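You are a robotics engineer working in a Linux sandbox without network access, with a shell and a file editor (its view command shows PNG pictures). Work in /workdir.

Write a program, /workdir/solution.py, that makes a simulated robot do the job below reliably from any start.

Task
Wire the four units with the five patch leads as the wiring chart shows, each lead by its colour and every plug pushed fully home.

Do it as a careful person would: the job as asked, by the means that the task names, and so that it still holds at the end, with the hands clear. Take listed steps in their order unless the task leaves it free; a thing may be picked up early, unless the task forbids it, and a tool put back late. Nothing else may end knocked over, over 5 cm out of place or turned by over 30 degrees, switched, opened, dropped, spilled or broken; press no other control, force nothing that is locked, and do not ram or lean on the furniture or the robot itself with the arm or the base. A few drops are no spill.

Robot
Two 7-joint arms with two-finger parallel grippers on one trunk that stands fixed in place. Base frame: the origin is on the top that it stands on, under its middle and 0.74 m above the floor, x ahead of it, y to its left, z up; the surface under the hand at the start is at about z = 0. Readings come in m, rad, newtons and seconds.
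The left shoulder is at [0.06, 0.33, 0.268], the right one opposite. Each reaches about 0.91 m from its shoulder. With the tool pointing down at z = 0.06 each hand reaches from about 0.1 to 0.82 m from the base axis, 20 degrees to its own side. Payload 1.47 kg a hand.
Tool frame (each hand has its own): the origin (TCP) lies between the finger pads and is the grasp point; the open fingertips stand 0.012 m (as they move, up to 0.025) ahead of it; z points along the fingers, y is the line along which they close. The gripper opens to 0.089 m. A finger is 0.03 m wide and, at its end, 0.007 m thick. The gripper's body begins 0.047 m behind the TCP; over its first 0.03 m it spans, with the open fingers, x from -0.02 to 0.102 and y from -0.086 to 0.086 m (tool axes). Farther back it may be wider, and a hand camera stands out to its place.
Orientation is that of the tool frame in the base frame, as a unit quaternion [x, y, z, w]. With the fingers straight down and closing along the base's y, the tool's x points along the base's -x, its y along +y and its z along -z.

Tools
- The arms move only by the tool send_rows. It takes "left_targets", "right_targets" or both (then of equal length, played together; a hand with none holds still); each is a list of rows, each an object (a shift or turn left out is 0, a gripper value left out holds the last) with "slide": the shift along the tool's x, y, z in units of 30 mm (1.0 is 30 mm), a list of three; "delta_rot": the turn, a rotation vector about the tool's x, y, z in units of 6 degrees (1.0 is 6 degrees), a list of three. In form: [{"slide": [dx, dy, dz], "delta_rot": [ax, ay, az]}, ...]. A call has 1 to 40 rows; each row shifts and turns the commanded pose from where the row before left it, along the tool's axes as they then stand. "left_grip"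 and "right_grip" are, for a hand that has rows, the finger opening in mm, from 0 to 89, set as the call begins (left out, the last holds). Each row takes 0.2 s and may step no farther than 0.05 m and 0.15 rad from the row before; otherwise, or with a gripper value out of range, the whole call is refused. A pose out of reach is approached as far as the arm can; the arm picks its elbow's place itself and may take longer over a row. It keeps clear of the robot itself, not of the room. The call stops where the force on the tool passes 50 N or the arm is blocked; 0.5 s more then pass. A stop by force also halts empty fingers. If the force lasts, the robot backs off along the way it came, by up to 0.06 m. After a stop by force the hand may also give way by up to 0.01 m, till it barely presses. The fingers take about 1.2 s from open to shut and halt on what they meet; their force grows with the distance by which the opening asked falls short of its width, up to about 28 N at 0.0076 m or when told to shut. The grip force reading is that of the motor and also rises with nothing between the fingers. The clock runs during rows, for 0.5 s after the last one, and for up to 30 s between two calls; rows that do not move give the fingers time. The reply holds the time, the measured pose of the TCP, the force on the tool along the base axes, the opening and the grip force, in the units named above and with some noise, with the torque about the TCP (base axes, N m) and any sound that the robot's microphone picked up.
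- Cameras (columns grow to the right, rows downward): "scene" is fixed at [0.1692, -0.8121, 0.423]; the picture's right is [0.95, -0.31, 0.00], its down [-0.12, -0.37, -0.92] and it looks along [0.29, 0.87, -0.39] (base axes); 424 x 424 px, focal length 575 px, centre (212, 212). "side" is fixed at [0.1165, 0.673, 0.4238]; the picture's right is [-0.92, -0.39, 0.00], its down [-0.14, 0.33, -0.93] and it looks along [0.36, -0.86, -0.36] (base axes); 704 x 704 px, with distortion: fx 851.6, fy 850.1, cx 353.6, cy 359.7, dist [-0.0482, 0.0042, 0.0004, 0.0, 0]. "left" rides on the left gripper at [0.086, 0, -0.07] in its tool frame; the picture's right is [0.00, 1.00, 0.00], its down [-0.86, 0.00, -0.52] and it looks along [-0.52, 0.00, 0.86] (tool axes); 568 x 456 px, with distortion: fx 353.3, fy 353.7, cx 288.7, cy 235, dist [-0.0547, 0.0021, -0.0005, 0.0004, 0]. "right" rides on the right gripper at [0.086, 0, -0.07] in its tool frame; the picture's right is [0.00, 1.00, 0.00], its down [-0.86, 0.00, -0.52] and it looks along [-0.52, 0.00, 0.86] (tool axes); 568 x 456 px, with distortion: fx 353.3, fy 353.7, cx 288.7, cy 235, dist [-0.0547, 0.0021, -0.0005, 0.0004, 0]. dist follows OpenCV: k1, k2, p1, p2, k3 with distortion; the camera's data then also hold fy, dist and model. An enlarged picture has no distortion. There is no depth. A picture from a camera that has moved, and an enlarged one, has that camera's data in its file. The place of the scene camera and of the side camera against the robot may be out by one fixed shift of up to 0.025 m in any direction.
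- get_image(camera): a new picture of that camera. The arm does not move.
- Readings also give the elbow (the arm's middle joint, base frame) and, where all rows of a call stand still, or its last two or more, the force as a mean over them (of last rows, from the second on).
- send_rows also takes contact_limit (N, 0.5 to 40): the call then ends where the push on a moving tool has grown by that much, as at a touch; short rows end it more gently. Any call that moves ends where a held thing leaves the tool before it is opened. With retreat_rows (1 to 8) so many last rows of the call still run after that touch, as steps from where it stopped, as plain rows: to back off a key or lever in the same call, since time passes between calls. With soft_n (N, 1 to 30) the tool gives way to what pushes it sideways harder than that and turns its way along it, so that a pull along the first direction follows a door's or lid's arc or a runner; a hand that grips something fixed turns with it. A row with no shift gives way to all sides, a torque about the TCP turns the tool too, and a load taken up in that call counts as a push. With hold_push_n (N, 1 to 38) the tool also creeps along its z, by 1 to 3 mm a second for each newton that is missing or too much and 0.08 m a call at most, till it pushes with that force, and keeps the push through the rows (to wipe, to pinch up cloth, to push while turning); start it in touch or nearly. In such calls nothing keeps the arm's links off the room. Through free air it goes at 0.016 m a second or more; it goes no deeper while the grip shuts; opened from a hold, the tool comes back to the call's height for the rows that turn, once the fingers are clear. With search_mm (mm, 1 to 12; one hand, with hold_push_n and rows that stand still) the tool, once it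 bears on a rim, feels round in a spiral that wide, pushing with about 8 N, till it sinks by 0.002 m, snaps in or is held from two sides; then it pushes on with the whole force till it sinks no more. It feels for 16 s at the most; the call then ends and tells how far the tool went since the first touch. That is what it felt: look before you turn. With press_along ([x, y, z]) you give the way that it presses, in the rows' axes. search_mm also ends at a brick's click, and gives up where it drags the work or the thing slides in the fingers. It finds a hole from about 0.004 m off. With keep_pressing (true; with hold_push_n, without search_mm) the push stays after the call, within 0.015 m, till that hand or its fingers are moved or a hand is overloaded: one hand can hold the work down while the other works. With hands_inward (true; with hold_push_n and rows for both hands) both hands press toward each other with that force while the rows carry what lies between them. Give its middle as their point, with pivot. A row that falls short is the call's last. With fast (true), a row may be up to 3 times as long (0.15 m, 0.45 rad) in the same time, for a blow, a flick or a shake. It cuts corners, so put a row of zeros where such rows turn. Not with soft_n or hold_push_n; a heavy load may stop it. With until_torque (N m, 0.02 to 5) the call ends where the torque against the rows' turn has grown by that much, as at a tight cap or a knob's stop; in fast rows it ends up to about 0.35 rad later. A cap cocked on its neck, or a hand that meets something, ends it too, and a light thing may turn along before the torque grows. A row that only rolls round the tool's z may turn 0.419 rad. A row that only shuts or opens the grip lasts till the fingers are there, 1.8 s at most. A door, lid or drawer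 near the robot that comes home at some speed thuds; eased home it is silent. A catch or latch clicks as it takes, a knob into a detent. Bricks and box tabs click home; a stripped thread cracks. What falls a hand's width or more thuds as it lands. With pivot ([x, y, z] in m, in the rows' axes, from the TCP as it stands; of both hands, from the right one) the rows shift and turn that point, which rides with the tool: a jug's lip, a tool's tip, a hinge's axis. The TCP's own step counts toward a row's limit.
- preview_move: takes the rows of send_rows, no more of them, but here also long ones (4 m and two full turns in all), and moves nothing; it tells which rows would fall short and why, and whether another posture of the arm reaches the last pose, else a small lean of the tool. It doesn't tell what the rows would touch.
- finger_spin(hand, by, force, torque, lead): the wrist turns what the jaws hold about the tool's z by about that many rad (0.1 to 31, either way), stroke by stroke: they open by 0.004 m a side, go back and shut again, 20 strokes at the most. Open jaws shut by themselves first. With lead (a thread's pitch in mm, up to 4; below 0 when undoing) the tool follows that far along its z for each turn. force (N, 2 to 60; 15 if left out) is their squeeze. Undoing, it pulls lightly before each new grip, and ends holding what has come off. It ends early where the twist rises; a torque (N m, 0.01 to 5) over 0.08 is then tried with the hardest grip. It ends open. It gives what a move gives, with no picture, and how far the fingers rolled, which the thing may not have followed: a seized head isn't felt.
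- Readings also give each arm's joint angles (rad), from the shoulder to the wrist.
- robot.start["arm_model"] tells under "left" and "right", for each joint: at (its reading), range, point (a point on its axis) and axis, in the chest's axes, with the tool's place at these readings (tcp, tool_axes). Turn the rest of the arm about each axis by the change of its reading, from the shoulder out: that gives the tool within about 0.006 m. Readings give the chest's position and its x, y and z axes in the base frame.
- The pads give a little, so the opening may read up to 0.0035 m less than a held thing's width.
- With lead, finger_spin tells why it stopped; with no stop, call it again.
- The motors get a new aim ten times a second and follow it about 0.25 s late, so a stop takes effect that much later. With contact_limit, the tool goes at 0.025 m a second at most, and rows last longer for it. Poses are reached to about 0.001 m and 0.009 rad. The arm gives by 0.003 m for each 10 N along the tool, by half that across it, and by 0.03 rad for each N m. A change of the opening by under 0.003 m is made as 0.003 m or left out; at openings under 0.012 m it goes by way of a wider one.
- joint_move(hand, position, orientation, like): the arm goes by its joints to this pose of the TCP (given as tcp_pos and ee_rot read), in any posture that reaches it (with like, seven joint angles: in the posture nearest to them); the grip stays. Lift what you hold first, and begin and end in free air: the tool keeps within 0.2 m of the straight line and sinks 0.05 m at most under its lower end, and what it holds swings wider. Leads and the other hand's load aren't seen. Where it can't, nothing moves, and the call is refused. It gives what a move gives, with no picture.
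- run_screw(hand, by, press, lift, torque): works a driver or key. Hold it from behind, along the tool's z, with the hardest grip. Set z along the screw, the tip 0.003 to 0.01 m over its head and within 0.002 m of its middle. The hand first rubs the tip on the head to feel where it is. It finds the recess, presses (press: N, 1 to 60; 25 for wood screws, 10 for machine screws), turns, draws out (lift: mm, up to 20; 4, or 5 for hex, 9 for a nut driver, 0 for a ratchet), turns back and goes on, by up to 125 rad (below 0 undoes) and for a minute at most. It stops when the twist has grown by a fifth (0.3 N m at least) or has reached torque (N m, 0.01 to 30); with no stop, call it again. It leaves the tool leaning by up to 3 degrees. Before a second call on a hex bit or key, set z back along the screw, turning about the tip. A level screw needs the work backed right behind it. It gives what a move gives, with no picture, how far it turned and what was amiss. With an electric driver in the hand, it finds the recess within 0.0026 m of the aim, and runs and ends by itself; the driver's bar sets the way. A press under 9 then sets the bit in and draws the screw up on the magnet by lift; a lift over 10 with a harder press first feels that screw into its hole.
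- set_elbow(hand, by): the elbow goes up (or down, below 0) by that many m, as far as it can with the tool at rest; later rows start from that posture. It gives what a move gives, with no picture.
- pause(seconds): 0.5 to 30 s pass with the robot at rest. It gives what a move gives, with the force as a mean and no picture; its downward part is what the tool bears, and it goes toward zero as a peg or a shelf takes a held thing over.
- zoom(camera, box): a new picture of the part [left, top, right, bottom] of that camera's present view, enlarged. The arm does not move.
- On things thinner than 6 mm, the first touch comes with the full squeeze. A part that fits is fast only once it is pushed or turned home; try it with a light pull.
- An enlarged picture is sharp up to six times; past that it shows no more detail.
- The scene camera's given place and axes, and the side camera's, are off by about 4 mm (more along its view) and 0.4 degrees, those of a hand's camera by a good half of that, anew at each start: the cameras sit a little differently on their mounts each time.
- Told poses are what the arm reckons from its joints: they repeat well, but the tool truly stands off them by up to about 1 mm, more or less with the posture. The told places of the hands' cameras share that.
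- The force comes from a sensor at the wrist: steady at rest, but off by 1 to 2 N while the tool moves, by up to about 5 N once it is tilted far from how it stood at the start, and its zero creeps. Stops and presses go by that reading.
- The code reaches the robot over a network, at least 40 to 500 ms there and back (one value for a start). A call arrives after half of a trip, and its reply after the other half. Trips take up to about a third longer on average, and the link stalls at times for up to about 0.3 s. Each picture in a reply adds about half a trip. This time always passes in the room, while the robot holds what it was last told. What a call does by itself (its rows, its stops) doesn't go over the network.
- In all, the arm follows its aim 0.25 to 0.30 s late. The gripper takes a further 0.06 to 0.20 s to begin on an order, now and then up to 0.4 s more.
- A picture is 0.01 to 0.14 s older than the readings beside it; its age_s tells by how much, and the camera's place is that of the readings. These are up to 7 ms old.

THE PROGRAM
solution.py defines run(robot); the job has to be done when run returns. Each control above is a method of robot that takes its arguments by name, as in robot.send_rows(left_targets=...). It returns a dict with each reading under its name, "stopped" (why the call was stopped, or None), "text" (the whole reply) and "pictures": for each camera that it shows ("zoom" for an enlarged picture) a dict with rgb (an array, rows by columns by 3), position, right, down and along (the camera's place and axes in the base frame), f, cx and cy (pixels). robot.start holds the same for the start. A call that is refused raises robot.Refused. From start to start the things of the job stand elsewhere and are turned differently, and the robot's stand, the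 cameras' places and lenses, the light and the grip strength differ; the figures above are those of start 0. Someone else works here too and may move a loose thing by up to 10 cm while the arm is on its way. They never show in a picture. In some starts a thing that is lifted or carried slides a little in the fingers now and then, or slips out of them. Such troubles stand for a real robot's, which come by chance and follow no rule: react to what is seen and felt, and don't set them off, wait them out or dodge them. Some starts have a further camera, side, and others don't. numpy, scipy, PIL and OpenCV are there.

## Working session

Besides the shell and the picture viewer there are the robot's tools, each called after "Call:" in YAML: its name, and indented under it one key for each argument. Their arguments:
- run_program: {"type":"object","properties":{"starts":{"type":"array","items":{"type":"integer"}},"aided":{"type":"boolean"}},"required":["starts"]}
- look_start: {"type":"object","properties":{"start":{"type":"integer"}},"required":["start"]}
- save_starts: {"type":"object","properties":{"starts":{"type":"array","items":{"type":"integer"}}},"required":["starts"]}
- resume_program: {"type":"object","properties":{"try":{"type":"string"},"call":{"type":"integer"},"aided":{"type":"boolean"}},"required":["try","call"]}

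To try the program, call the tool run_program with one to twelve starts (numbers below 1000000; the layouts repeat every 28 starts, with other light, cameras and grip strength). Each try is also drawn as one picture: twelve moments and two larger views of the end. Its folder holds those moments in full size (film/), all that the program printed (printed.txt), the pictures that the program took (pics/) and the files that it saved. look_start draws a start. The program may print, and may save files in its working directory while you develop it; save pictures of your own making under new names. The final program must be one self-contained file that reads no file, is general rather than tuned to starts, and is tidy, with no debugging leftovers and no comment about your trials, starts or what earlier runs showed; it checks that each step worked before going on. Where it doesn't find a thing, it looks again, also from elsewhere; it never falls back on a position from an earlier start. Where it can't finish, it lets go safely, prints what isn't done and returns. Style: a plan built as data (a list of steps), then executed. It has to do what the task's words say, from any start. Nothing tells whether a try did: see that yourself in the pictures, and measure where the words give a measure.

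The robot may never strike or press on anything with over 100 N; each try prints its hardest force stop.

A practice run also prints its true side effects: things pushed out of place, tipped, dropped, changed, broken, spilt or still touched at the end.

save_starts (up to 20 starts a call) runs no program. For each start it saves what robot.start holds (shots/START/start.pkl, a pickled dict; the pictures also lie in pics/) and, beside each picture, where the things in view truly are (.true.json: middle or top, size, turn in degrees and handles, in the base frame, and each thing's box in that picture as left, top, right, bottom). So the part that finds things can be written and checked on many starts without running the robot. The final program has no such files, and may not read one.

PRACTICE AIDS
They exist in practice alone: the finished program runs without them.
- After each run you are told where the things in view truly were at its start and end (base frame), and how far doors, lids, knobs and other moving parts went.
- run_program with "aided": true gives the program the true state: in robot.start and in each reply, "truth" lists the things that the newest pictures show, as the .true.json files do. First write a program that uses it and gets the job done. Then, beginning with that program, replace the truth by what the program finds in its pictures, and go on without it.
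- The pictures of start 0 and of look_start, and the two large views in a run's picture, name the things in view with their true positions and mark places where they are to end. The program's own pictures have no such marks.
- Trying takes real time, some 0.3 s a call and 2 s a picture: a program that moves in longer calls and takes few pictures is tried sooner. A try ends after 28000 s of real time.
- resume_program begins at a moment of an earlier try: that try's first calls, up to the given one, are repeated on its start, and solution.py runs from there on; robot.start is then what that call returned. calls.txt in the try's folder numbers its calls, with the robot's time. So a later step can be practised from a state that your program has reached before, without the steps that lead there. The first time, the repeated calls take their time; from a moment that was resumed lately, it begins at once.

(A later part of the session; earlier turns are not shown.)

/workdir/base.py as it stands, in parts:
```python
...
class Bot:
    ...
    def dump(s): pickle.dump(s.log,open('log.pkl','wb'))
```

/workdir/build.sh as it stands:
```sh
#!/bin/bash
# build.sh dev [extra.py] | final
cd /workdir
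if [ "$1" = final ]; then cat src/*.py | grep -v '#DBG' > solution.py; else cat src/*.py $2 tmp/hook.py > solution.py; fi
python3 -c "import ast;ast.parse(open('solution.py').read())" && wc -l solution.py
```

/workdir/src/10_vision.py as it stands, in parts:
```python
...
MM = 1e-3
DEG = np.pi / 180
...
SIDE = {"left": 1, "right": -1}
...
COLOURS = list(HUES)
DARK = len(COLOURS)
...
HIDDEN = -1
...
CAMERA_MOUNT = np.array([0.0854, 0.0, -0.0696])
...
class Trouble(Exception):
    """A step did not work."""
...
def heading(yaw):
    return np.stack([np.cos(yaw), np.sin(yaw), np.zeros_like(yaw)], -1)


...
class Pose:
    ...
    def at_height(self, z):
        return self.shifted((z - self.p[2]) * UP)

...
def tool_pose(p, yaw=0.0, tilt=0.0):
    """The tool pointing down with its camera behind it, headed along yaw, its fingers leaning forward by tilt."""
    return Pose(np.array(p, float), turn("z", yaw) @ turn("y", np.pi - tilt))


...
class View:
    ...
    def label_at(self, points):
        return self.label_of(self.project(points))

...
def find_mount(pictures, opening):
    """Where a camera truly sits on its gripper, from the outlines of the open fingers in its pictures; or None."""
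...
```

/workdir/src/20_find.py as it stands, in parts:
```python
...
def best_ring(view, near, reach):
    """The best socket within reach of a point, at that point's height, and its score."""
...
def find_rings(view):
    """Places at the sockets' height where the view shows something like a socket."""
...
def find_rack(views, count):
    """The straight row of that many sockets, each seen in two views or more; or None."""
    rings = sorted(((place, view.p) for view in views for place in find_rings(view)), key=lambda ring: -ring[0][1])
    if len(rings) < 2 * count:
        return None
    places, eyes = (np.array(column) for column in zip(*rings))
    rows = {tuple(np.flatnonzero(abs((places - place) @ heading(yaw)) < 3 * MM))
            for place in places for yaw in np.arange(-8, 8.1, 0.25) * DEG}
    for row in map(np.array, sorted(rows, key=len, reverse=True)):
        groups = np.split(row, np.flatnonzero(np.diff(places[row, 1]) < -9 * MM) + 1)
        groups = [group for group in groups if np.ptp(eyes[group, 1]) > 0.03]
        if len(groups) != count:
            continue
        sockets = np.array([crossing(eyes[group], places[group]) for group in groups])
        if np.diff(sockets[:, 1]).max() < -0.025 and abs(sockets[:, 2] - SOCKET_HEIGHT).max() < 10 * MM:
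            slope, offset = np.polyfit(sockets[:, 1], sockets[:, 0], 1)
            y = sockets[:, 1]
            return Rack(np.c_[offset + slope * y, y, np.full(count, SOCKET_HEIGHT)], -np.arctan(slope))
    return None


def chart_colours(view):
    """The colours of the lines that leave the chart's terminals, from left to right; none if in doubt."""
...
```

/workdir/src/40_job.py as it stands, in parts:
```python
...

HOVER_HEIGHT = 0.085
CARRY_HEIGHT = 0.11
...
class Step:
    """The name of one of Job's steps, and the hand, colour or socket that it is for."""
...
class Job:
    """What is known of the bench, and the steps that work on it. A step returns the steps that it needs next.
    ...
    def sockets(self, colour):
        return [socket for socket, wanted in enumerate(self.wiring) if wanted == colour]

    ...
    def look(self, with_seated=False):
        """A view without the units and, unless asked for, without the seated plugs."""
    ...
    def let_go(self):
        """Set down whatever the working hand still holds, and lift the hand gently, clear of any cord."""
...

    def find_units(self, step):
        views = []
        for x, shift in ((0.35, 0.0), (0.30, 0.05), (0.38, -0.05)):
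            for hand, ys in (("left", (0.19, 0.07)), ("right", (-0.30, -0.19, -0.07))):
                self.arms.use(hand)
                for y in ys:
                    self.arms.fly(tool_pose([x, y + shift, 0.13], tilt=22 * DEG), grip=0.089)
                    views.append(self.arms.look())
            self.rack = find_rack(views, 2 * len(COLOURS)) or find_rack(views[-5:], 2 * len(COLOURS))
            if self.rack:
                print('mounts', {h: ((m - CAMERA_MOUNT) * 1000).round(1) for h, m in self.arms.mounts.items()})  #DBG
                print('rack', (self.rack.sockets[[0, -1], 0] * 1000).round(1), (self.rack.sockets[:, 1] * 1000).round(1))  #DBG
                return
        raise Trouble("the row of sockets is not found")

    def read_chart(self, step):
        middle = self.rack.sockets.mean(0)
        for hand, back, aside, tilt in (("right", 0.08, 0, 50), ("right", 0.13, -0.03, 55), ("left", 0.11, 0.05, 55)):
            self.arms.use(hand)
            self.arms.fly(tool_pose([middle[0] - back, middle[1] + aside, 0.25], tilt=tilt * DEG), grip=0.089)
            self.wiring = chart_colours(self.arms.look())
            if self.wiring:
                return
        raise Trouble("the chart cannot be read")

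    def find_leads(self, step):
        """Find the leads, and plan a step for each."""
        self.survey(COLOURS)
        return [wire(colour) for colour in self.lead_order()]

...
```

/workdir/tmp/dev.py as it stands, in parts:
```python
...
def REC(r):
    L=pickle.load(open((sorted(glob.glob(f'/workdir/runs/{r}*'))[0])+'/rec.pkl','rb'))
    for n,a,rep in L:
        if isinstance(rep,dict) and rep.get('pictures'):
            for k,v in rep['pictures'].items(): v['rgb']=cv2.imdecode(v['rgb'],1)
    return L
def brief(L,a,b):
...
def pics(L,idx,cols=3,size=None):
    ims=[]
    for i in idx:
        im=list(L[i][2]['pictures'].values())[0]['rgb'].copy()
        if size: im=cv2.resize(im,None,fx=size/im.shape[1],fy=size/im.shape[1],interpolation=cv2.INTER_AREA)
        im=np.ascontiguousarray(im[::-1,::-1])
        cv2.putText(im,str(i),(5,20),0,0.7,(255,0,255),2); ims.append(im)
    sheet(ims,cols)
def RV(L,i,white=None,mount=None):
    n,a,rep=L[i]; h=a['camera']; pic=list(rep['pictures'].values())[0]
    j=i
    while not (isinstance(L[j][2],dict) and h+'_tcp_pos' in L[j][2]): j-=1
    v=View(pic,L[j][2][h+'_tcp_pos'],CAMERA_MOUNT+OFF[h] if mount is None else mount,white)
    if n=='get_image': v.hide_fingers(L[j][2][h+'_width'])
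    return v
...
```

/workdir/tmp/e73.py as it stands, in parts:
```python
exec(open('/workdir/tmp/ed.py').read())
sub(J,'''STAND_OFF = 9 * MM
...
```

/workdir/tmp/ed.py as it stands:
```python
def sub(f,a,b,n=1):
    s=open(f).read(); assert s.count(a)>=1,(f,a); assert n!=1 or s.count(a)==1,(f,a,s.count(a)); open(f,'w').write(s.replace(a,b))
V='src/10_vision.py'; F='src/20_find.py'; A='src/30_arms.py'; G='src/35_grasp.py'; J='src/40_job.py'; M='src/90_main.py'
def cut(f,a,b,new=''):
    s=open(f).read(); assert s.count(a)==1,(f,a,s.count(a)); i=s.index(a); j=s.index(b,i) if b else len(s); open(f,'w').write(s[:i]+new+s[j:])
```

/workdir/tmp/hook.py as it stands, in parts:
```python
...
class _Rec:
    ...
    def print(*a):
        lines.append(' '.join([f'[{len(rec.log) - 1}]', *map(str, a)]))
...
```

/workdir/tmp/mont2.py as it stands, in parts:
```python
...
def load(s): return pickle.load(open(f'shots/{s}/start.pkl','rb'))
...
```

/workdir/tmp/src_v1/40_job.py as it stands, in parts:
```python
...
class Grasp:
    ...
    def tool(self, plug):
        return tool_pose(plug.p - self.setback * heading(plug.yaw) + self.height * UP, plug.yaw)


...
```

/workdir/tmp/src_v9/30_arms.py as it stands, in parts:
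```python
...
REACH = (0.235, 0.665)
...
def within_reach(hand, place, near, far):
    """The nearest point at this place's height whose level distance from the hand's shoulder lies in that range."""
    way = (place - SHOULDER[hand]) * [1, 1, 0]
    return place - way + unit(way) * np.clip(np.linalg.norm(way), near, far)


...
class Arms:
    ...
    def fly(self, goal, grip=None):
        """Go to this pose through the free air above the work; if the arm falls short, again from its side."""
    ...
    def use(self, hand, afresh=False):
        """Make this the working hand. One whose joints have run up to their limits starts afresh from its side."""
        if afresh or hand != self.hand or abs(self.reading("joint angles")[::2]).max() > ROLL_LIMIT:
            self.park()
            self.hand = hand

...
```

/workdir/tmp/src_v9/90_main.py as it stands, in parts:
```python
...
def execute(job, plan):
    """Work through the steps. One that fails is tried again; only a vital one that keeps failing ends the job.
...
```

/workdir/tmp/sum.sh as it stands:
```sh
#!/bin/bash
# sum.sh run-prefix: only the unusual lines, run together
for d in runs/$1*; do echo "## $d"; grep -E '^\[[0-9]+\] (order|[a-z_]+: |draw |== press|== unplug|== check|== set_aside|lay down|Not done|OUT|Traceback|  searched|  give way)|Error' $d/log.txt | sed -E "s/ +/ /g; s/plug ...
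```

```bash
cd /workdir && cat runs/031_start223/log.txt | cut -c1-220; tmp/sum.sh 031 130 | cut -c1-900; cat > tmp/t74.py <<'E'
exec(open('/workdir/tmp/dev.py').read())
L=REC('031_start221')
for i,(n,a,r) in enumerate(L):
    if isinstance(r,dict) and r.get('stopped') and 'as much as was asked' not in r['stopped']: brief(L,max(0,i-2),i+1); print(r['stopped']); print()
E
python3 tmp/t74.py | cut -c1-260
```

```text
[0] == calibrate right 1 0.0
[6] == calibrate left 1 11.4
[13] == find_units  1 24.9
[30] find_units: the left hand did not get to [0.3  0.24 0.13]: it fell short
[31] == find_units  2 57.0
[48] find_units: the left hand did not get to [0.3  0.24 0.13]: it fell short
[49] == find_units  3 87.5
[66] find_units: the left hand did not get to [0.3  0.24 0.13]: it fell short
[67] == retire  1 118.9
[68] Not done: no lead is plugged in.
[68] real 99 cpu 4 pictures 19
## runs/031_start182
[39] order orange green blue red yellow 0.4 over ['or'] crossed ['rg']; [57] searched 11.1; [82] searched 10.4; [193] searched 10.5; [243] searched 10.8; [274] searched 10.6; [307] == check 1 782.8; 
## runs/031_start184
[39] order green red yellow orange blue 0.6 over ['yo', 'gr'] crossed ['rg', 'og']; [292] == check 1 726.4; 
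## runs/031_start185
[39] order orange red green yellow blue 0.4 over ['or', 'oy'] crossed ['gr']; [293] == check 1 812.8; 
## runs/031_start186
[39] order blue red yellow orange green 0.4 over [] crossed ['rb']; [288] == check 1 695.5; 
## runs/031_start187
[39] order yellow orange green red blue 1.3 over ['rg', 'gr'] crossed ['ry', 'br']; [60] yellow plug has shifted too far in fingers; [182] green plug has shifted too far in fingers; [309] searched 10.7; [344] == check 1 990.6; 
## runs/031_start191
[39] order orange green red yellow blue 0.7 over ['or', 'yo', 'gr'] crossed ['rg']; [296] == check 1 826.2; 
## runs/031_start196
[39] order green red yellow orange blue 1.4 over ['rg', 'yo'] crossed ['rg', 'og', 'br']; [300] searched 11.0; [310] == check 1 833.7; 
## runs/031_start197
[39] order blue red orange green yellow 1.3 over ['ro', 'gb'] crossed ['gb', 'gr', 'yo']; [228] searched 10.6; [292] == check 1 768.2; 
## runs/031_start210
[39] order orange green blue red yellow 0.4 over ['or'] crossed ['rg']; [269] searched 10.2; [306] == check 1 821.9; 
## runs/031_start219
[39] order orange red green yellow blue 0.0 over ['or'] crossed []; [259] searched 10.6; [293] == check 1 779.5; 
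## runs/031_start221
[39] order orange blue red green yellow 0.6 over [] crossed ['gb', 'gr']; [135] searched 10.5; [252] right hand did not get to [0.47 0.18 0.08]: stopped in row 9 (right hand): force on tool passed its limit at 50 N (readings ; [326] == check 1 836.0; 
## runs/031_start223
[30] find_units: left hand did not get to [0.3 0.24 0.13]: it fell short; [48] find_units: left hand did not get to [0.3 0.24 0.13]: it fell short; [68] Not done: no lead is plugged in.; 
133 314.4 {'right_targets': 3, 'contact_limit': 5} [ 421.8 -290.4   54.9] yaw 0.2 tilt 0.9 F [0.5, 0.0, 0.5] w 13.9  
134 316.6 {'right_targets': 7, 'contact_limit': 7} [ 429.  -289.5   54.5] yaw -0.1 tilt 0.7 F [-0.7, -1.1, 1.5] w 13.9  stopped in row 7 (right hand): the force on the tool changed by as muc
135 319.3 {'right_targets': 3, 'hold_push_n': 12, 'search_mm': 5, 'press_along': [-0.9999253569253955, 0.0022867605330439797, 0.012002137471532354]} [ 436.5 -290.    55.3] yaw 0.2 tilt -0.9 F [0.1, -0.1, 0.7] w 13.9  stopped in row 3 (right hand): it sank and 
136 321.5 {'right_targets': 11, 'contact_limit': np.float64(20.59997013412493)} [ 441.  -289.9   54.6] yaw 0.1 tilt -1.3 F [7.7, 0.1, -4.4] w 13.9 snap stopped in row 7 (right hand): the force on the tool changed by as muc
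stopped in row 3 (right hand): it sank and bears again, or is held from two sides; the commanded pose is now the measured one

250 609.8 {'right_targets': 4, 'right_grip': 22.0} [427.2 168.9 125.4] yaw 0.2 tilt -15.1 F [1.1, -0.8, 0.9] w 21.9  
251 get_image {'camera': 'right'}
252 613.0 {'right_targets': 9, 'right_grip': 22.0} [474.3 179.4  84.9] yaw -29.2 tilt 0.0 F [0.6, -0.1, 2.7] w 21.9  stopped in row 9 (right hand): the force on the tool passed its limit 
253 619.0 {'right_targets': 4, 'contact_limit': 3} [475.5 178.8 220.3] yaw -29.2 tilt -0.1 F [0.9, -0.6, 1.1] w 21.9  
stopped in row 9 (right hand): the force on the tool passed its limit at 50 N (the readings are from after the stop); the commanded pose is now the measured one
```

```bash
cd /workdir && ls shots/25 shots/25/pics | head -20; python3 - <<'E'
import json,glob
f=glob.glob('shots/25/**/*side*.true.json',recursive=True) or glob.glob('shots/25/**/*.true.json',recursive=True)
d=json.load(open(f[0])); print(type(d), list(d)[:5] if isinstance(d,dict) else '')
print(str(d)[:700])
E
cat > tmp/t75.py <<'E'
exec(open('/workdir/tmp/dev.py').read())
L=REC('031_start223'); brief(L,13,31)
for i in range(13,31):
    if L[i][0]=='send_rows': print(i,L[i][2]['left_joint angles'])
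pics(L,[i for i in range(13,31) if L[i][0]=='get_image'],3,440)
E
python3 tmp/t75.py | cut -c1-170
```

```text
shots/25:
pics
start.pkl

shots/25/pics:
000_left.json
000_left.png
000_left.true.json
000_right.json
000_right.png
000_right.true.json
000_scene.json
000_scene.png
000_scene.true.json
000_side.json
000_side.png
000_side.true.json
<class 'dict'> ['time_s', 'things']
{'time_s': 0.0, 'things': [{'name': 'orange patch lead', 'centre': [0.31, 0.014, 0.003], 'corners': [[0.241, -0.001, 0.002], [0.395, -0.03, 0.007], [0.403, 0.035, 0.007], [0.247, 0.046, 0.002]], 'top_z': 0.007, 'box': [370, 448, 564, 506]}, {'name': 'orange patch plug', 'centre': [0.427, 0.032, 0.007], 'size': [0.014, 0.014, 0.047], 'yaw': -97.0, 'tilt': 90, 'foot_top_z': [0.0, 0.014], 'box': [322, 457, 372, 479]}, {'name': 'orange patch plug', 'centre': [0.419, -0.033, 0.007], 'size': [0.014, 0.014, 0.047], 'yaw': -97.0, 'tilt': 90, 'foot_top_z': [0.0, 0.014], 'box': [354, 436, 402, 456]}, {'name': 'green patch lead', 'centre': [0.26, -0.232, 0.003], 'corners': [[0.189, -0.227, 0.002], [0.2
13 get_image {'camera': 'left'}
14 27.6 {'left_targets': 7, 'left_grip': 89.0} [350.3 191.1 130.5] yaw 0.1 tilt 22.1 F [0.2, 0.1, -0.3] w 88.7  
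15 get_image {'camera': 'left'}
16 30.0 {'left_targets': 6, 'left_grip': 89.0} [350.   69.3 130. ] yaw -0.1 tilt 21.9 F [0.6, 0.0, -0.2] w 88.7  
17 get_image {'camera': 'left'}
18 33.3 {'left_targets': 10} [268.9 379.6 249. ] yaw 0.1 tilt 0.3 F [0.8, -0.1, -0.1] w 88.7  
19 36.2 {'right_targets': 7, 'right_grip': 89.0} [ 350.  -300.1  130.1] yaw 0.2 tilt 21.8 F [-0.1, 0.0, 0.0] w 88.7  
20 get_image {'camera': 'right'}
21 38.5 {'right_targets': 5, 'right_grip': 89.0} [ 350.7 -189.5  130.7] yaw -0.4 tilt 22.3 F [0.0, 0.3, 0.1] w 88.7  
22 get_image {'camera': 'right'}
23 40.7 {'right_targets': 5, 'right_grip': 89.0} [349.6 -69.4 129.9] yaw -0.0 tilt 22.1 F [0.1, 0.0, -0.2] w 88.7  
24 get_image {'camera': 'right'}
25 44.5 {'right_targets': 10} [ 270.2 -380.9  249.5] yaw 0.1 tilt 0.0 F [-0.4, 0.5, -0.3] w 88.7  
26 46.8 {'left_targets': 7, 'left_grip': 89.0} [298.5 248.7 137.1] yaw 0.1 tilt 20.4 F [0.4, 0.1, 0.0] w 88.7  
27 47.8 {'left_targets': 3} [298.7 248.5 137.4] yaw 0.1 tilt 20.6 F [0.4, 0.3, -0.3] w 88.7  
28 49.8 {'left_targets': 6} [269.5 379.4 249.6] yaw -0.2 tilt 0.5 F [0.6, 0.0, -0.4] w 88.7  
29 51.9 {'left_targets': 7, 'left_grip': 89.0} [297.7 250.7 136.6] yaw 0.0 tilt 20.2 F [0.7, -0.3, -0.2] w 88.7  
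30 52.9 {'left_targets': 3} [297.8 250.7 136.8] yaw -0.0 tilt 20.3 F [0.7, -0.3, -0.4] w 88.7  
31 57.0 {'left_targets': 3, 'contact_limit': 3} [297.5 250.6 220. ] yaw -0.0 tilt 20.3 F [0.3, 0.1, -0.5] w 88.7  
14 [-1.819, 0.815, 2.271, 2.892, -1.187, 0.862, -1.765]
16 [-1.422, 0.372, 2.238, 2.642, -0.976, 0.7, -1.569]
18 [-2.143, 1.443, 2.473, 2.634, -0.693, 1.834, -2.461]
19 [-2.138, 1.431, 2.471, 2.627, -0.691, 1.836, -2.459]
21 [-2.138, 1.433, 2.471, 2.627, -0.691, 1.836, -2.459]
23 [-2.138, 1.433, 2.471, 2.627, -0.691, 1.838, -2.459]
25 [-2.138, 1.433, 2.473, 2.627, -0.691, 1.836, -2.457]
26 [-2.428, 1.117, 2.717, 3.145, -0.733, 0.864, -2.253]
27 [-2.429, 1.122, 2.714, 3.147, -0.735, 0.864, -2.257]
28 [-2.377, 1.281, 2.532, 2.658, -0.581, 1.672, -2.651]
29 [-2.41, 1.124, 2.7, 3.142, -0.756, 0.89, -2.241]
30 [-2.412, 1.127, 2.697, 3.143, -0.757, 0.888, -2.243]
```

View /workdir/tmp/a.png

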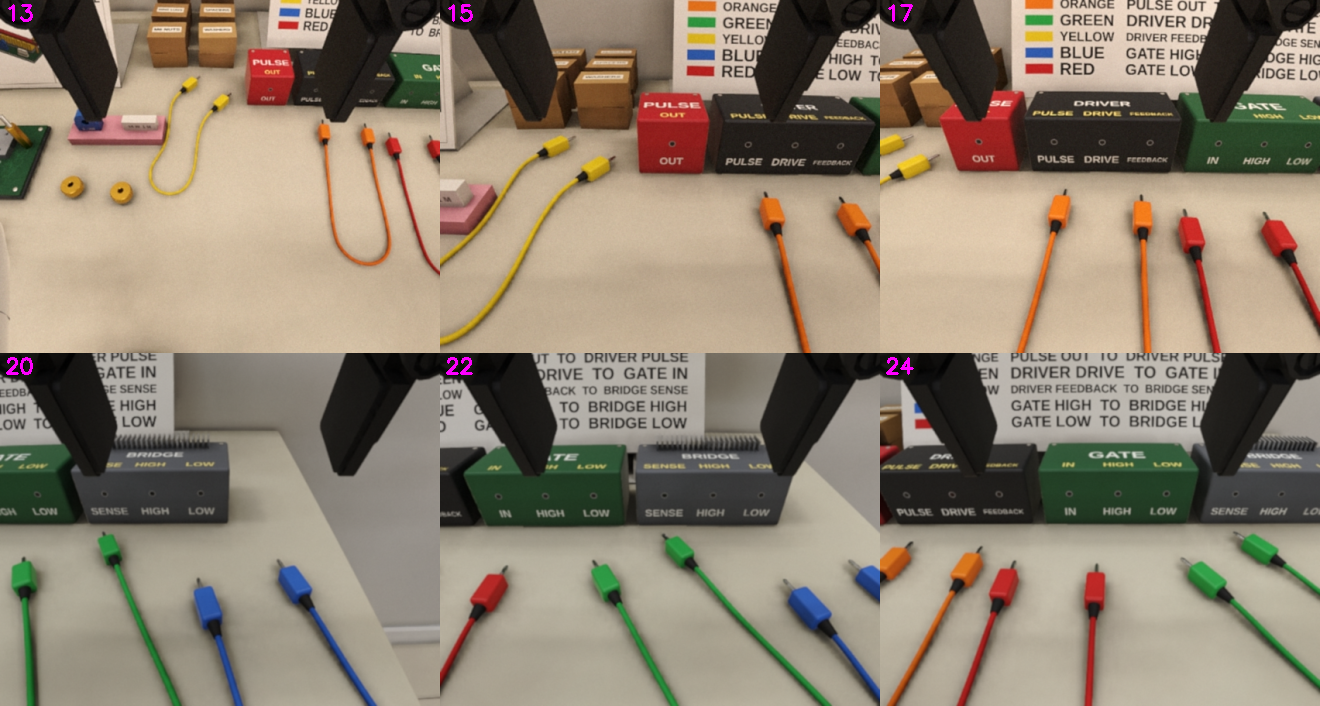

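```bash
cd /workdir && cat > tmp/t76.py <<'E'
exec(open('/workdir/tmp/dev.py').read())
import glob
Y=np.array([0.178,0.108,0.064,0.020,-0.044,-0.088,-0.132,-0.196,-0.240,-0.284])
def views_of(L):
    # calibration pictures then the five unit views
    idx=[i for i,(n,a,r) in enumerate(L[:32]) if n=='get_image']
    tilt=lambda i: next(Pose(np.zeros(3),Rotation.from_quat(L[j][2][L[i][1]['camera']+'_ee_rot']).as_matrix()).tilt for j in range(i,-1,-1) if isinstance(L[j][2],dict) and 'left_ee_rot' in L[j][2])
    cal={h:[dict(list(L[i][2]['pictures'].values())[0]) for i in idx if L[i][1]['camera']==h and abs(tilt(i))<5*DEG] for h in SIDE}
    mounts={h:find_mount(cal[h],0.0888) for h in SIDE}
    return [RV(L,i,mount=mounts[L[i][1]['camera']]) for i in idx if abs(tilt(i)-22*DEG)<3*DEG][:5],mounts
if __name__=='__main__':
    L=REC('031_start223'); vs,m=views_of(L); print({h:(m[h]-CAMERA_MOUNT)*1000 for h in m})
    for v in vs:
        print('eye',v.p.round(2),' '.join(f'{best_ring(v,np.array([0.46,y,0.036]),3*MM)[1]:6.2f}' if v.label_at(np.array([0.46,y,0.036]))!=HIDDEN else '     -' for y in Y))
        print('   ',[tuple((p[:2]*1000).round().astype(int).tolist()) for p in find_rings(v) if abs(p[0]-0.46)<0.008], len(find_rings(v)))
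    print(find_rack(vs,10))
E
python3 tmp/t76.py; python3 - <<'E'
import json,glob
seen={}
for f in glob.glob('/workdir/shots/25/pics/*.true.json'):
    for t in json.load(open(f))['things']:
        if 'patch' not in t['name']: seen[t['name'],str(t.get('centre'))]=t
for t in seen.values(): print({k:v for k,v in t.items() if k in('name','centre','size','foot_top_z','yaw','tilt')})
E
```

```text
{'left': array([ 1.52,  0.15, -1.21]), 'right': array([-1.75,  1.15,  1.54])}
eye [0.24 0.19 0.16]  -0.07  -0.02  -0.00  -0.01      -      -      -      -      -      -
    [(452, 109), (454, 177)] 6
eye [0.24 0.07 0.16]   0.10  -0.08  -0.08  -0.08  -0.02  -0.02  -0.02      -      -      -
    [(452, -41), (453, 21), (454, 64), (455, 107), (456, 176)] 9
eye [ 0.25 -0.3   0.16]      -      -      -      -      -      -   0.08   0.14   0.13   0.15
    [(459, -134), (459, -197), (459, -284), (459, -241)] 6
eye [ 0.25 -0.19  0.16]      -      -      -      -   0.10   0.09   0.13   0.12   0.13   0.13
    [(459, -89), (459, -46), (460, -240), (459, -197), (459, -133), (460, -285)] 8
eye [ 0.25 -0.07  0.16]      -   0.06   0.12   0.12   0.12   0.11   0.12   0.14   0.11      -
    [(459, 63), (459, 107), (460, -239), (460, -195), (459, -44), (459, 20), (460, -132), (459, -88)] 10
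None
{'name': 'small parts carton', 'centre': [0.575, 0.208, 0.045], 'size': [0.062, 0.044, 0.03], 'yaw': -88.0, 'tilt': 0, 'foot_top_z': [0.03, 0.06]}
```

```bash
cd /workdir && cat > tmp/t77.py <<'E'
__name__='x'
exec(open('/workdir/tmp/t76.py').read())
out={}
def slim(r):
    L=pickle.load(open(r+'/rec.pkl','rb'))[:45]
    for n,a,rep in L:
        if isinstance(rep,dict) and rep.get('pictures'):
            for k,v in rep['pictures'].items(): v['rgb']=cv2.imdecode(v['rgb'],1)
    return L
done=set()
for r in sorted(glob.glob('/workdir/runs/0[12]*')+glob.glob('/workdir/runs/03*'),reverse=True):
    s=int(r.split('start')[1].split('_')[0]) if r.split('start')[1].isdigit() else None
    if s is None or s in done or not os.path.exists(r+'/rec.pkl'): continue
    try:
        L=slim(r); vs,m=views_of(L)
    except Exception as e: continue
    if len(vs)<5 or any(x is None for x in m.values()): continue
    done.add(s); out[s]=L
    X=0.41 if s%28==6 else 0.46; YY=Y-(0.05 if s%28 in(23,25) else 0)
    line=f'{s:4d}'
    for h,vv in (('left',vs[:2]),('right',vs[2:])):
        E=[]
        for v in vv:
            for p in find_rings(v):
                k=abs(YY-p[1]).argmin()
                if abs(p[0]-X)<0.012 and abs(p[1]-YY[k])<0.006: E.append((p[1]-v.p[1],p[0]-X))
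        E=np.array(E); c=np.polyfit(E[:,0],E[:,1],1)
        line+=f' | {h[0]} n{len(E):2d} dx {c[1]*1000:5.1f} slope {c[0]/DEG:5.1f} max {abs(E[:,1]).max()*1000:4.1f}'
    print(line,flush=True)
    pickle.dump([(n,a,{k:(v if k!='pictures' else {c:dict(p,rgb=cv2.imencode('.png',p['rgb'])[1]) for c,p in v.items()}) for k,v in rep.items()} if isinstance(rep,dict) and rep.get('pictures') else rep) for n,a,rep in L],open(f'/workdir/tmp/head/{s}.pkl','wb'))
    del out[s]
E
mkdir -p tmp/head; python3 tmp/t77.py > tmp/t77.txt; wc -l tmp/t77.txt; python3 - <<'E'
import re,numpy as np
R=[[float(x) for x in re.findall(r'-?\d+\.?\d*',l)] for l in open('/workdir/tmp/t77.txt')]
R=np.array(R); print('dx sd',R[:,[2,6]].std(0),'mean',R[:,[2,6]].mean(0),'slope sd',R[:,[3,7]].std(0), 'n min', R[:,[1,5]].min(0))
L=open('/workdir/tmp/t77.txt').read().split('\n')
for i in np.argsort(-R[:,[4,8]].max(1))[:14]: print(L[i])
E
```

```text
98 tmp/t77.txt
dx sd [1.34454681 1.18486393] mean [-0.82142857 -0.75510204] slope sd [0.32593057 0.36652402] n min [ 8. 16.]
 223 | l n10 dx  -6.0 slope   1.1 max  8.9 | r n18 dx  -0.6 slope  -0.1 max  1.1
  58 | l n11 dx  -0.8 slope   0.2 max  1.5 | r n18 dx  -4.6 slope  -0.8 max  7.3
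  69 | l n11 dx  -0.4 slope  -0.4 max  1.4 | r n18 dx  -2.7 slope  -0.7 max  5.7
  27 | l n11 dx   3.5 slope  -0.5 max  5.2 | r n18 dx  -1.7 slope   0.1 max  2.1
 183 | l n11 dx  -1.5 slope  -0.6 max  2.6 | r n18 dx  -1.9 slope  -1.0 max  5.1
 115 | l n11 dx  -0.7 slope  -0.2 max  1.2 | r n18 dx  -1.8 slope   1.0 max  5.0
  14 | l n11 dx   0.0 slope   0.2 max  0.9 | r n18 dx   2.5 slope   0.7 max  4.9
 101 | l n11 dx  -0.3 slope   0.4 max  1.6 | r n19 dx  -3.3 slope  -0.5 max  4.8
  44 | l n11 dx   4.0 slope  -0.1 max  4.8 | r n18 dx   0.9 slope   0.3 max  2.0
   8 | l n11 dx  -2.3 slope   0.4 max  4.7 | r n19 dx  -2.2 slope   0.4 max  3.5
   1 | l n11 dx   0.4 slope  -0.4 max  1.7 | r n18 dx  -2.7 slope  -0.6 max  4.5
 149 | l n11 dx  -2.8 slope   0.6 max  4.5 | r n18 dx  -1.5 slope  -0.1 max  2.0
 174 | l n10 dx  -0.1 slope  -0.4 max  1.1 | r n16 dx  -3.5 slope  -0.1 max  4.1
 166 | l n11 dx  -2.8 slope   0.4 max  4.1 | r n19 dx   0.7 slope  -0.0 max  1.3
```

```bash
cd /workdir && cat > tmp/e78.py <<'E'
exec(open('/workdir/tmp/ed.py').read())
sub(J,'HOVER_HEIGHT = 0.085','HOVER_HEIGHT = 0.1')
sub(F,'''    rows = {tuple(np.flatnonzero(abs((places - place) @ heading(yaw)) < 3 * MM))
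            for place in places for yaw in np.arange(-8, 8.1, 0.25) * DEG}
''','''    rows = {tuple(np.flatnonzero(abs((places - place) @ heading(yaw)) < tolerance * MM))
            for place in places for yaw in np.arange(-8, 8.1, 0.25) * DEG for tolerance in (3, 7)}
''')
cut(J,'    def find_units(self, step):','    def find_leads(self, step):','''    def find_units(self, step):
        """Look along the row of units; each try does so from other places."""
        x, shift = ((0.35, 0.0), (0.38, 0.05), (0.33, -0.05))[step.tries - 1]
        for hand, ys in (("left", (0.19, 0.07)), ("right", (-0.30, -0.19, -0.07))):
            self.arms.use(hand)
            for y in ys:
                place = within_reach(hand, np.array([x, y + shift, 0.13]), 0.29, REACH[1])
                self.arms.fly(tool_pose(place, tilt=22 * DEG), grip=0.089)
                self.views.append(self.arms.look())
        self.rack = find_rack(self.views, 2 * len(COLOURS)) or find_rack(self.views[-5:], 2 * len(COLOURS))
        if not self.rack:
            raise Trouble("the row of sockets is not found")
        print('mounts', {h: ((m - CAMERA_MOUNT) * 1000).round(1) for h, m in self.arms.mounts.items()})  #DBG
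        print('rack', (self.rack.sockets[[0, -1], 0] * 1000).round(1), (self.rack.sockets[:, 1] * 1000).round(1))  #DBG

    def read_chart(self, step):
        """Read each socket's colour off the chart; each try does so from another place."""
        places = (("right", -0.08, 0, 50), ("left", -0.08, 0.04, 50), ("right", -0.05, -0.03, 55))
        hand, ahead, aside, tilt = places[step.tries - 1]
        self.arms.use(hand)
        place = self.rack.sockets.mean(0) + [ahead, aside, 0]
        self.arms.fly(tool_pose(place, tilt=tilt * DEG).at_height(0.25), grip=0.089)
        self.wiring = chart_colours(self.arms.look())
        if not self.wiring:
            raise Trouble("the chart cannot be read")

''')
E
python3 tmp/e78.py; cat > tmp/t79.py <<'E'
__name__='x'
exec(open('/workdir/tmp/t76.py').read())
def head(s):
    L=pickle.load(open(f'/workdir/tmp/head/{s}.pkl','rb'))
    for n,a,rep in L:
        if isinstance(rep,dict) and rep.get('pictures'):
            for k,v in rep['pictures'].items(): v['rgb']=cv2.imdecode(v['rgb'],1)
    return L
rows=[]
for f in sorted(glob.glob('/workdir/tmp/head/*.pkl')):
    s=int(os.path.basename(f)[:-4]); L=head(s); vs,m=views_of(L); R=find_rack(vs,10)
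    X=0.41 if s%28==6 else 0.46; YY=Y-(0.05 if s%28 in(23,25) else 0)
    if R is None: print(s,'NONE'); continue
    # chart margin
    i=[i for i,(n,a,r) in enumerate(L) if n=='get_image' and abs(RV(L,i).tool.tilt-50*DEG)<3*DEG]
    votes=Counter()
    if i:
        v=RV(L,i[0])
        for row in v.labels[:, ::-1]:
            runs=[(label,len(list(run))) for label,run in itertools.groupby(row)]
            lines=tuple(COLOURS[l] for l,n in runs if 0<=l<DARK and n<=9)
            if sorted(lines)==sorted(COLOURS*2): votes[lines]+=1
    rows.append((s,(R.sockets[0,0]-X)*1000,(R.sockets[-1,0]-X)*1000,abs(R.sockets[:,1]-YY).max()*1000,R.yaw/DEG,max(votes.values(),default=-1),votes.total()))
rows=np.array(rows); print(len(rows),'sd',rows[:,1:5].std(0),'mean',rows[:,1:5].mean(0))
print(rows[np.argsort(-abs(rows[:,1:4]).max(1))[:8]]); print('chart',rows[np.argsort(rows[:,5])[:8]][:,[0,5,6]].tolist())
E
python3 tmp/t79.py; grep -E '^\[(4[4-9]|5[0-9]|60|17[0-9]|18[0-2])\]' runs/031_start187/log.txt | cut -c1-150
```

```text
98 sd [1.1  0.82 0.35 0.19] mean [0.13 0.31 0.74 0.02]
[[166.    -2.13   2.91   1.71   0.62  18.    18.  ]
 [ 14.    -1.25   2.81   1.39   0.5   20.    20.  ]
 [ 87.     2.66   1.11   1.21  -0.19  19.    19.  ]
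 [151.     2.55   0.44   1.31  -0.26  21.    21.  ]
 [223.    -2.54   0.96   0.92   0.43  -1.     0.  ]
 [ 97.    -2.54   1.27   1.16   0.47  18.    18.  ]
 [192.     2.47   0.84   1.77  -0.2   20.    20.  ]
 [  1.     2.44  -0.57   0.9   -0.37  18.    18.  ]]
chart [[223.0, -1.0, 0.0], [15.0, 8.0, 8.0], [219.0, 12.0, 14.0], [144.0, 16.0, 16.0], [181.0, 16.0, 16.0], [91.0, 16.0, 16.0], [56.0, 16.0, 16.0], [44.0, 16.0, 16.0]]
[45] take yellow [326.  210.4   5.8] 3 pitch 1 again [ 0.3 -0.3  0. ] 1.00
[45]   grasp [6.0, 22.0, 1.5] entry [0, 0]  0.00
[47]   shut 14.0 [ 0.  -0.3  0.1]
[50]   bulge 195 [-71.9  13.4 -50. ]
[50]   landing -1.0 [190. -55.   7.] 0.42 clutter 0.01
[54] aim [-5.2 -0.  19.8] pitch -6.7 ring [ 0.1 -0.5  0. ] 0.32
[60] plug_in: the yellow plug has shifted too far in the fingers
[172]   bulge 181 [-74. -12. -50.]
[172]   landing 1.0 [339.  46.   7.] 0.12 clutter 0.00
[176] aim [-5.4  0.  23.4] pitch -7.0 ring [-0.2 -0.3  0. ] 0.36
[182] plug_in: the green plug has shifted too far in the fingers
```

```bash
cd /workdir && cat > tmp/t80.py <<'E'
import re,glob,sys,numpy as np
np.set_printoptions(precision=1,suppress=True,linewidth=170)
rows=[]
for d in sorted(sum((glob.glob(f'/workdir/runs/{p}*') for p in sys.argv[1:]),[])):
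    if not glob.glob(d+'/log.txt'): continue
    g=None; first=0; T=open(d+'/log.txt').read().split('\n')
    for i,l in enumerate(T):
        if m:=re.search(r'grasp \[([-\d.]+), ([\d.]+), ([\d.]+)\]',l): g=[float(x) for x in m.groups()]; first=0
        if 'bulge' in l: first=1
        if m:=re.search(r'aim \[\s*([-\d.]+)\s+([-\d.]+)\s+([-\d.]+)\s*\] pitch ([-\d.]+) ring \[\s*([-\d.]+)\s+([-\d.]+)\s+[-\d.]+\s*\] ([-\d.]+)',l):
            x,_,z,p,rx,ry,sc=map(float,m.groups()); nxt=' '.join(T[i+1:i+3])
            rows.append((*g,first,x,z,p,sc,'searched' in nxt,'shifted too far' in nxt))
R=np.array(rows); print(len(R))
for f in (0,1):
    for tip in (1.5,5):
        k=(R[:,3]==f)&(R[:,2]==tip)&(R[:,0]<8)&(R[:,0]>5)
        if k.any(): print('first' if f else 'second','tip',tip,'n',k.sum(),'x',np.percentile(R[k,4],[0,10,50,90,100]),'pitch',np.percentile(R[k,6],[0,10,50,90,100]),'searched',R[k,8].sum(),'refused',R[k,9].sum())
for sb in sorted(set(R[:,0])): k=R[:,0]==sb; print('setback',sb,k.sum(),'searched',R[k,8].sum(),'refused',R[k,9].sum())
print('pitch of searched',np.sort(R[R[:,8]>0,6]))
E
python3 tmp/t80.py 029 030 031; grep -h -B2 'searched' runs/031_start182/log.txt | cut -c1-130
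```

```text
351
second tip 1.5 n 156 x [-7.4 -6.8 -6.3 -5.8 -5.2] pitch [-9.6 -1.8 -0.3  0.8  7.4] searched 10.0 refused 0.0
second tip 5 n 6 x [-11.   -9.9  -7.3  -6.5  -6.2] pitch [-9.1 -5.7 -0.   0.1  0.3] searched 0.0 refused 0.0
first tip 1.5 n 158 x [-7.4 -6.7 -6.  -5.4 -4.1] pitch [-7.6 -3.  -0.5 -0.1  1.8] searched 6.0 refused 2.0
first tip 5 n 2 x [-6.6 -6.5 -6.  -5.5 -5.4] pitch [-7.  -6.7 -5.3 -3.9 -3.6] searched 1.0 refused 1.0
setback 4.0 5 searched 0.0 refused 0.0
setback 6.0 322 searched 17.0 refused 3.0
setback 10.0 12 searched 3.0 refused 0.0
setback 14.0 12 searched 3.0 refused 0.0
pitch of searched [-6.7 -3.6 -3.5 -2.8 -2.3 -0.8 -0.8 -0.7 -0.6 -0.6 -0.5 -0.5 -0.5 -0.4 -0.3 -0.3 -0.3 -0.3 -0.3  0.2  0.9  1.8  1.9]
[54] aim [-5.8  0.  19.7] pitch -0.4 ring [-0.3  0.5  0. ] 0.31
[56]   entered 3.0 [-11.    0.1  -0.5] [0.1 0.  0. ] stopped in row 7 (
[57]   searched 11.1 [-2.9  0.   0.8] [-0.8  0.1  0.2] stopped in row 3 (left hand): it sank and bears again, or is held from two 
--
[79] aim [-5.9  0.  19.8] pitch -0.3 ring [0.1 0.3 0. ] 0.29
[81]   entered 2.9 [-11.1   0.1  -0.1] [-0.4  0.7  0.5] stopped in row 7 (
[82]   searched 10.4 [-3.6  0.1  0.6] [0.  0.2 0.1] stopped in row 3 (left hand): it sank and bears again, or is held from two sid
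--
[190] aim [-6.2  0.  19.7] pitch -0.3 ring [ 0.  -0.6  0. ] 0.29
[192]   entered 1.9 [-12.1   0.1  -0.2] [-0.3  0.2  0.4] stopped in row 7 (
[193]   searched 10.5 [-3.5  0.1  0.8] [-0.7 -0.1  0. ] stopped in row 3 (left hand): it sank and bears again, or is held from two
--
[240] aim [-5.9 -0.  19.6] pitch 0.2 ring [-1.   0.3  0. ] 0.35
[242]   entered 2.7 [-11.3   0.2  -0.5] [0.  0.3 0.8] stopped in row 7 (
[243]   searched 10.8 [-3.2 -0.2  0.7] [-0.8  0.1  0.5] stopped in row 3 (right hand): it sank and bears again, or is held from tw
--
[271] aim [-14.4  -0.   19.7] pitch -2.8 ring [ 0. -0.  0.] 0.42
[273]   entered 2.8 [-11.2  -0.1   0. ] [-0.3  0.1  0.9] stopped in row 7 (
[274]   searched 10.6 [-3.4 -0.3  1.3] [-0.3 -0.1  0.6] stopped in row 3 (left hand): it sank and bears again, or is held from two
```

```bash
cd /workdir && cat > tmp/extra2.py <<'E'
_LIMIT = 2000
def run(robot):
    job = Job(robot)
    execute(job, [Step("calibrate", "right"), Step("calibrate", "left")])
    allv = []
    for k in (3, 2, 1):
        job.views = []
        try: job.find_units(Step("find_units", tries=k))
        except Trouble as t: print('UNITS', k, t)
        allv += job.views
        job.let_go()
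    r = find_rack(allv, 10); print('all', r and (r.sockets[[0, -1]] * 1000).round(1).tolist())
    for k in (1, 2, 3):
        try: job.read_chart(Step("read_chart", tries=k)); print('chart', k, ''.join(c[0] for c in job.wiring))
        except Trouble as t: print('CHART', k, t)
        job.let_go()
    execute(job, [Step("retire")])
E
./build.sh dev tmp/extra2.py
```

```text
1648 solution.py
```

Call:
run_program:
  starts: [223,174,221,58]

```text
start 223: the program ran to its end; ended at 113 s after 61 calls; force stops 0; side effects: none; picture: runs/032_start223/film.png
truly, at the start (base frame, m): orange patch lead middle [0.287, 0.076, 0.003]; orange patch plug middle [0.404, 0.098, 0.007], turned -96.0 degrees; orange patch plug middle [0.397, 0.032, 0.007], turned -96.0 degrees; green patch lead middle [0.305, -0.235, 0.003]; green patch plug middle [0.386, -0.149, 0.007], turned -59.0 degrees; green patch plug middle [0.42, -0.206, 0.007], turned -59.0 degrees; yellow patch lead middle [0.379, 0.314, 0.003]; yellow patch plug middle [0.503, 0.302, 0.007], turned -128.0 degrees; yellow patch plug middle [0.463, 0.25, 0.007], turned -128.0 degrees; blue patch lead middle [0.263, -0.357, 0.003]; blue patch plug middle [0.362, -0.291, 0.007], turned -73.0 degrees; blue patch plug middle [0.382, -0.354, 0.007], turned -73.0 degrees; red patch lead middle [0.264, -0.029, 0.003]; red patch plug middle [0.38, -0.002, 0.007], turned -93.0 degrees; red patch plug middle [0.377, -0.068, 0.007], turned -93.0 degrees; wiring chart middle [0.643, -0.037, 0.148], turned -91.0 degrees
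truly, at the end (base frame, m): orange patch lead middle [0.287, 0.076, 0.003]; orange patch plug middle [0.404, 0.098, 0.007], turned -96.0 degrees; orange patch plug middle [0.397, 0.032, 0.007], turned -96.0 degrees; green patch lead middle [0.305, -0.235, 0.003]; green patch plug middle [0.386, -0.149, 0.007], turned -59.0 degrees; green patch plug middle [0.42, -0.206, 0.007], turned -59.0 degrees; yellow patch lead middle [0.379, 0.314, 0.003]; yellow patch plug middle [0.503, 0.302, 0.007], turned -128.0 degrees; yellow patch plug middle [0.463, 0.25, 0.007], turned -128.0 degrees; blue patch lead middle [0.263, -0.357, 0.003]; blue patch plug middle [0.362, -0.291, 0.007], turned -73.0 degrees; blue patch plug middle [0.382, -0.354, 0.007], turned -73.0 degrees; red patch lead middle [0.264, -0.029, 0.003]; red patch plug middle [0.38, -0.002, 0.007], turned -93.0 degrees; red patch plug middle [0.377, -0.068, 0.007], turned -93.0 degrees; brass thumb nut middle [0.297, 0.379, 0.009], turned -90.0 degrees
[60] == retire  1 109.3
[61] real 80 cpu 4 pictures 22

start 174: the program ran to its end; ended at 118 s after 61 calls; force stops 0; side effects: none; picture: runs/032_start174/film.png
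truly, at the start (base frame, m): orange patch lead middle [0.262, 0.104, 0.003]; orange patch plug middle [0.38, 0.116, 0.007], turned -100.0 degrees; orange patch plug middle [0.368, 0.051, 0.007], turned -100.0 degrees; green patch lead middle [0.152, -0.107, 0.004]; green patch plug middle [0.263, -0.06, 0.007], turned -84.0 degrees; green patch plug middle [0.27, -0.141, 0.007], turned -90.0 degrees; yellow patch lead middle [0.268, 0.262, 0.003]; yellow patch plug middle [0.383, 0.292, 0.007], turned -92.0 degrees; yellow patch plug middle [0.382, 0.226, 0.007], turned -92.0 degrees; blue patch lead middle [0.267, -0.333, 0.003]; blue patch plug middle [0.36, -0.26, 0.007], turned -68.0 degrees; blue patch plug middle [0.385, -0.321, 0.007], turned -68.0 degrees; red patch lead middle [0.254, -0.144, 0.003]; red patch plug middle [0.339, -0.062, 0.007], turned -64.0 degrees; red patch plug middle [0.37, -0.12, 0.007], turned -62.0 degrees; small parts carton middle [0.525, 0.258, 0.045], turned -88.0 degrees
truly, at the end (base frame, m): orange patch lead middle [0.262, 0.104, 0.003]; orange patch plug middle [0.38, 0.116, 0.007], turned -100.0 degrees; orange patch plug middle [0.368, 0.051, 0.007], turned -100.0 degrees; green patch lead middle [0.152, -0.107, 0.004]; green patch plug middle [0.263, -0.06, 0.007], turned -84.0 degrees; green patch plug middle [0.27, -0.141, 0.007], turned -90.0 degrees; yellow patch lead middle [0.268, 0.262, 0.003]; yellow patch plug middle [0.383, 0.292, 0.007], turned -92.0 degrees; yellow patch plug middle [0.382, 0.226, 0.007], turned -92.0 degrees; blue patch lead middle [0.267, -0.333, 0.003]; blue patch plug middle [0.36, -0.26, 0.007], turned -68.0 degrees; blue patch plug middle [0.385, -0.321, 0.007], turned -68.0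 degrees; red patch lead middle [0.254, -0.144, 0.003]; red patch plug middle [0.339, -0.062, 0.007], turned -64.0 degrees; red patch plug middle [0.37, -0.12, 0.007], turned -62.0 degrees; brass thumb nut middle [0.247, 0.379, 0.009], turned -90.0 degrees
[60] == retire  1 114.7
[61] real 89 cpu 12 pictures 22

start 221: the program ran to its end; ended at 108 s after 61 calls; force stops 0; side effects: none; picture: runs/032_start221/film.png
truly, at the start (base frame, m): orange patch lead middle [0.31, 0.014, 0.003]; orange patch plug middle [0.427, 0.032, 0.007], turned -97.0 degrees; orange patch plug middle [0.419, -0.033, 0.007], turned -97.0 degrees; green patch lead middle [0.26, -0.232, 0.003]; green patch plug middle [0.356, -0.172, 0.007], turned -76.0 degrees; green patch plug middle [0.385, -0.236, 0.007], turned -81.0 degrees; yellow patch lead middle [0.388, 0.25, 0.003]; yellow patch plug middle [0.51, 0.237, 0.007], turned -119.0 degrees; yellow patch plug middle [0.478, 0.179, 0.007], turned -119.0 degrees; blue patch lead middle [0.294, -0.367, 0.003]; blue patch plug middle [0.385, -0.29, 0.007], turned -66.0 degrees; blue patch plug middle [0.412, -0.35, 0.007], turned -66.0 degrees; red patch lead middle [0.265, -0.138, 0.003]; red patch plug middle [0.35, -0.051, 0.007], turned -59.0 degrees; red patch plug middle [0.377, -0.11, 0.007], turned -63.0 degrees; small parts carton middle [0.575, 0.208, 0.045], turned -88.0 degrees
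truly, at the end (base frame, m): orange patch lead middle [0.31, 0.014, 0.003]; orange patch plug middle [0.427, 0.032, 0.007], turned -97.0 degrees; orange patch plug middle [0.419, -0.033, 0.007], turned -97.0 degrees; green patch lead middle [0.26, -0.232, 0.003]; green patch plug middle [0.356, -0.172, 0.007], turned -76.0 degrees; green patch plug middle [0.385, -0.236, 0.007], turned -81.0 degrees; yellow patch lead middle [0.388, 0.25, 0.003]; yellow patch plug middle [0.51, 0.237, 0.007], turned -119.0 degrees; yellow patch plug middle [0.478, 0.179, 0.007], turned -119.0 degrees; blue patch lead middle [0.294, -0.367, 0.003]; blue patch plug middle [0.385, -0.29, 0.007], turned -66.0 degrees; blue patch plug middle [0.412, -0.35, 0.007], turned -66.0 degrees; red patch lead middle [0.265, -0.138, 0.003]; red patch plug middle [0.35, -0.051, 0.007], turned -59.0 degrees; red patch plug middle [0.377, -0.11, 0.007], turned -63.0 degrees; brass thumb nut middle [0.305, 0.395, 0.009], turned -90.0 degrees
[60] == retire  1 104.5
[61] real 78 cpu 6 pictures 22

start 58: the program ran to its end; ended at 101 s after 61 calls; force stops 0; side effects: none; picture: runs/032_start58/film.png
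truly, at the start (base frame, m): orange patch lead middle [0.27, 0.086, 0.003]; orange patch plug middle [0.388, 0.104, 0.007], turned -97.0 degrees; orange patch plug middle [0.379, 0.038, 0.007], turned -97.0 degrees; green patch lead middle [0.257, -0.233, 0.003]; green patch plug middle [0.347, -0.154, 0.007], turned -66.0 degrees; green patch plug middle [0.374, -0.214, 0.007], turned -67.0 degrees; yellow patch lead middle [0.376, 0.305, 0.003]; yellow patch plug middle [0.498, 0.302, 0.007], turned -113.0 degrees; yellow patch plug middle [0.472, 0.242, 0.007], turned -113.0 degrees; blue patch lead middle [0.292, -0.288, 0.005]; blue patch plug middle [0.41, -0.293, 0.007], turned -108.0 degrees; blue patch plug middle [0.391, -0.356, 0.007], turned -108.0 degrees; red patch lead middle [0.319, -0.164, 0.004]; red patch plug middle [0.419, -0.099, 0.007], turned -73.0 degrees; red patch plug middle [0.437, -0.162, 0.007], turned -73.0 degrees; small parts carton middle [0.575, 0.258, 0.045], turned -88.0 degrees
truly, at the end (base frame, m): orange patch lead middle [0.27, 0.086, 0.003]; orange patch plug middle [0.388, 0.104, 0.007], turned -97.0 degrees; orange patch plug middle [0.379, 0.038, 0.007], turned -97.0 degrees; green patch lead middle [0.257, -0.233, 0.003]; green patch plug middle [0.347, -0.154, 0.007], turned -66.0 degrees; green patch plug middle [0.374, -0.214, 0.007], turned -67.0 degrees; yellow patch lead middle [0.376, 0.305, 0.003]; yellow patch plug middle [0.498, 0.302, 0.007], turned -113.0 degrees; yellow patch plug middle [0.472, 0.242, 0.007], turned -113.0 degrees; blue patch lead middle [0.292, -0.288, 0.005]; blue patch plug middle [0.41, -0.293, 0.007], turned -108.0 degrees; blue patch plug middle [0.391, -0.356, 0.007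], turned -108.0 degrees; red patch lead middle [0.319, -0.164, 0.004]; red patch plug middle [0.419, -0.099, 0.007], turned -73.0 degrees; red patch plug middle [0.437, -0.162, 0.007], turned -73.0 degrees; brass thumb nut middle [0.297, 0.379, 0.009], turned -90.0 degrees
[60] == retire  1 98.6
[61] real 75 cpu 4 pictures 22
```

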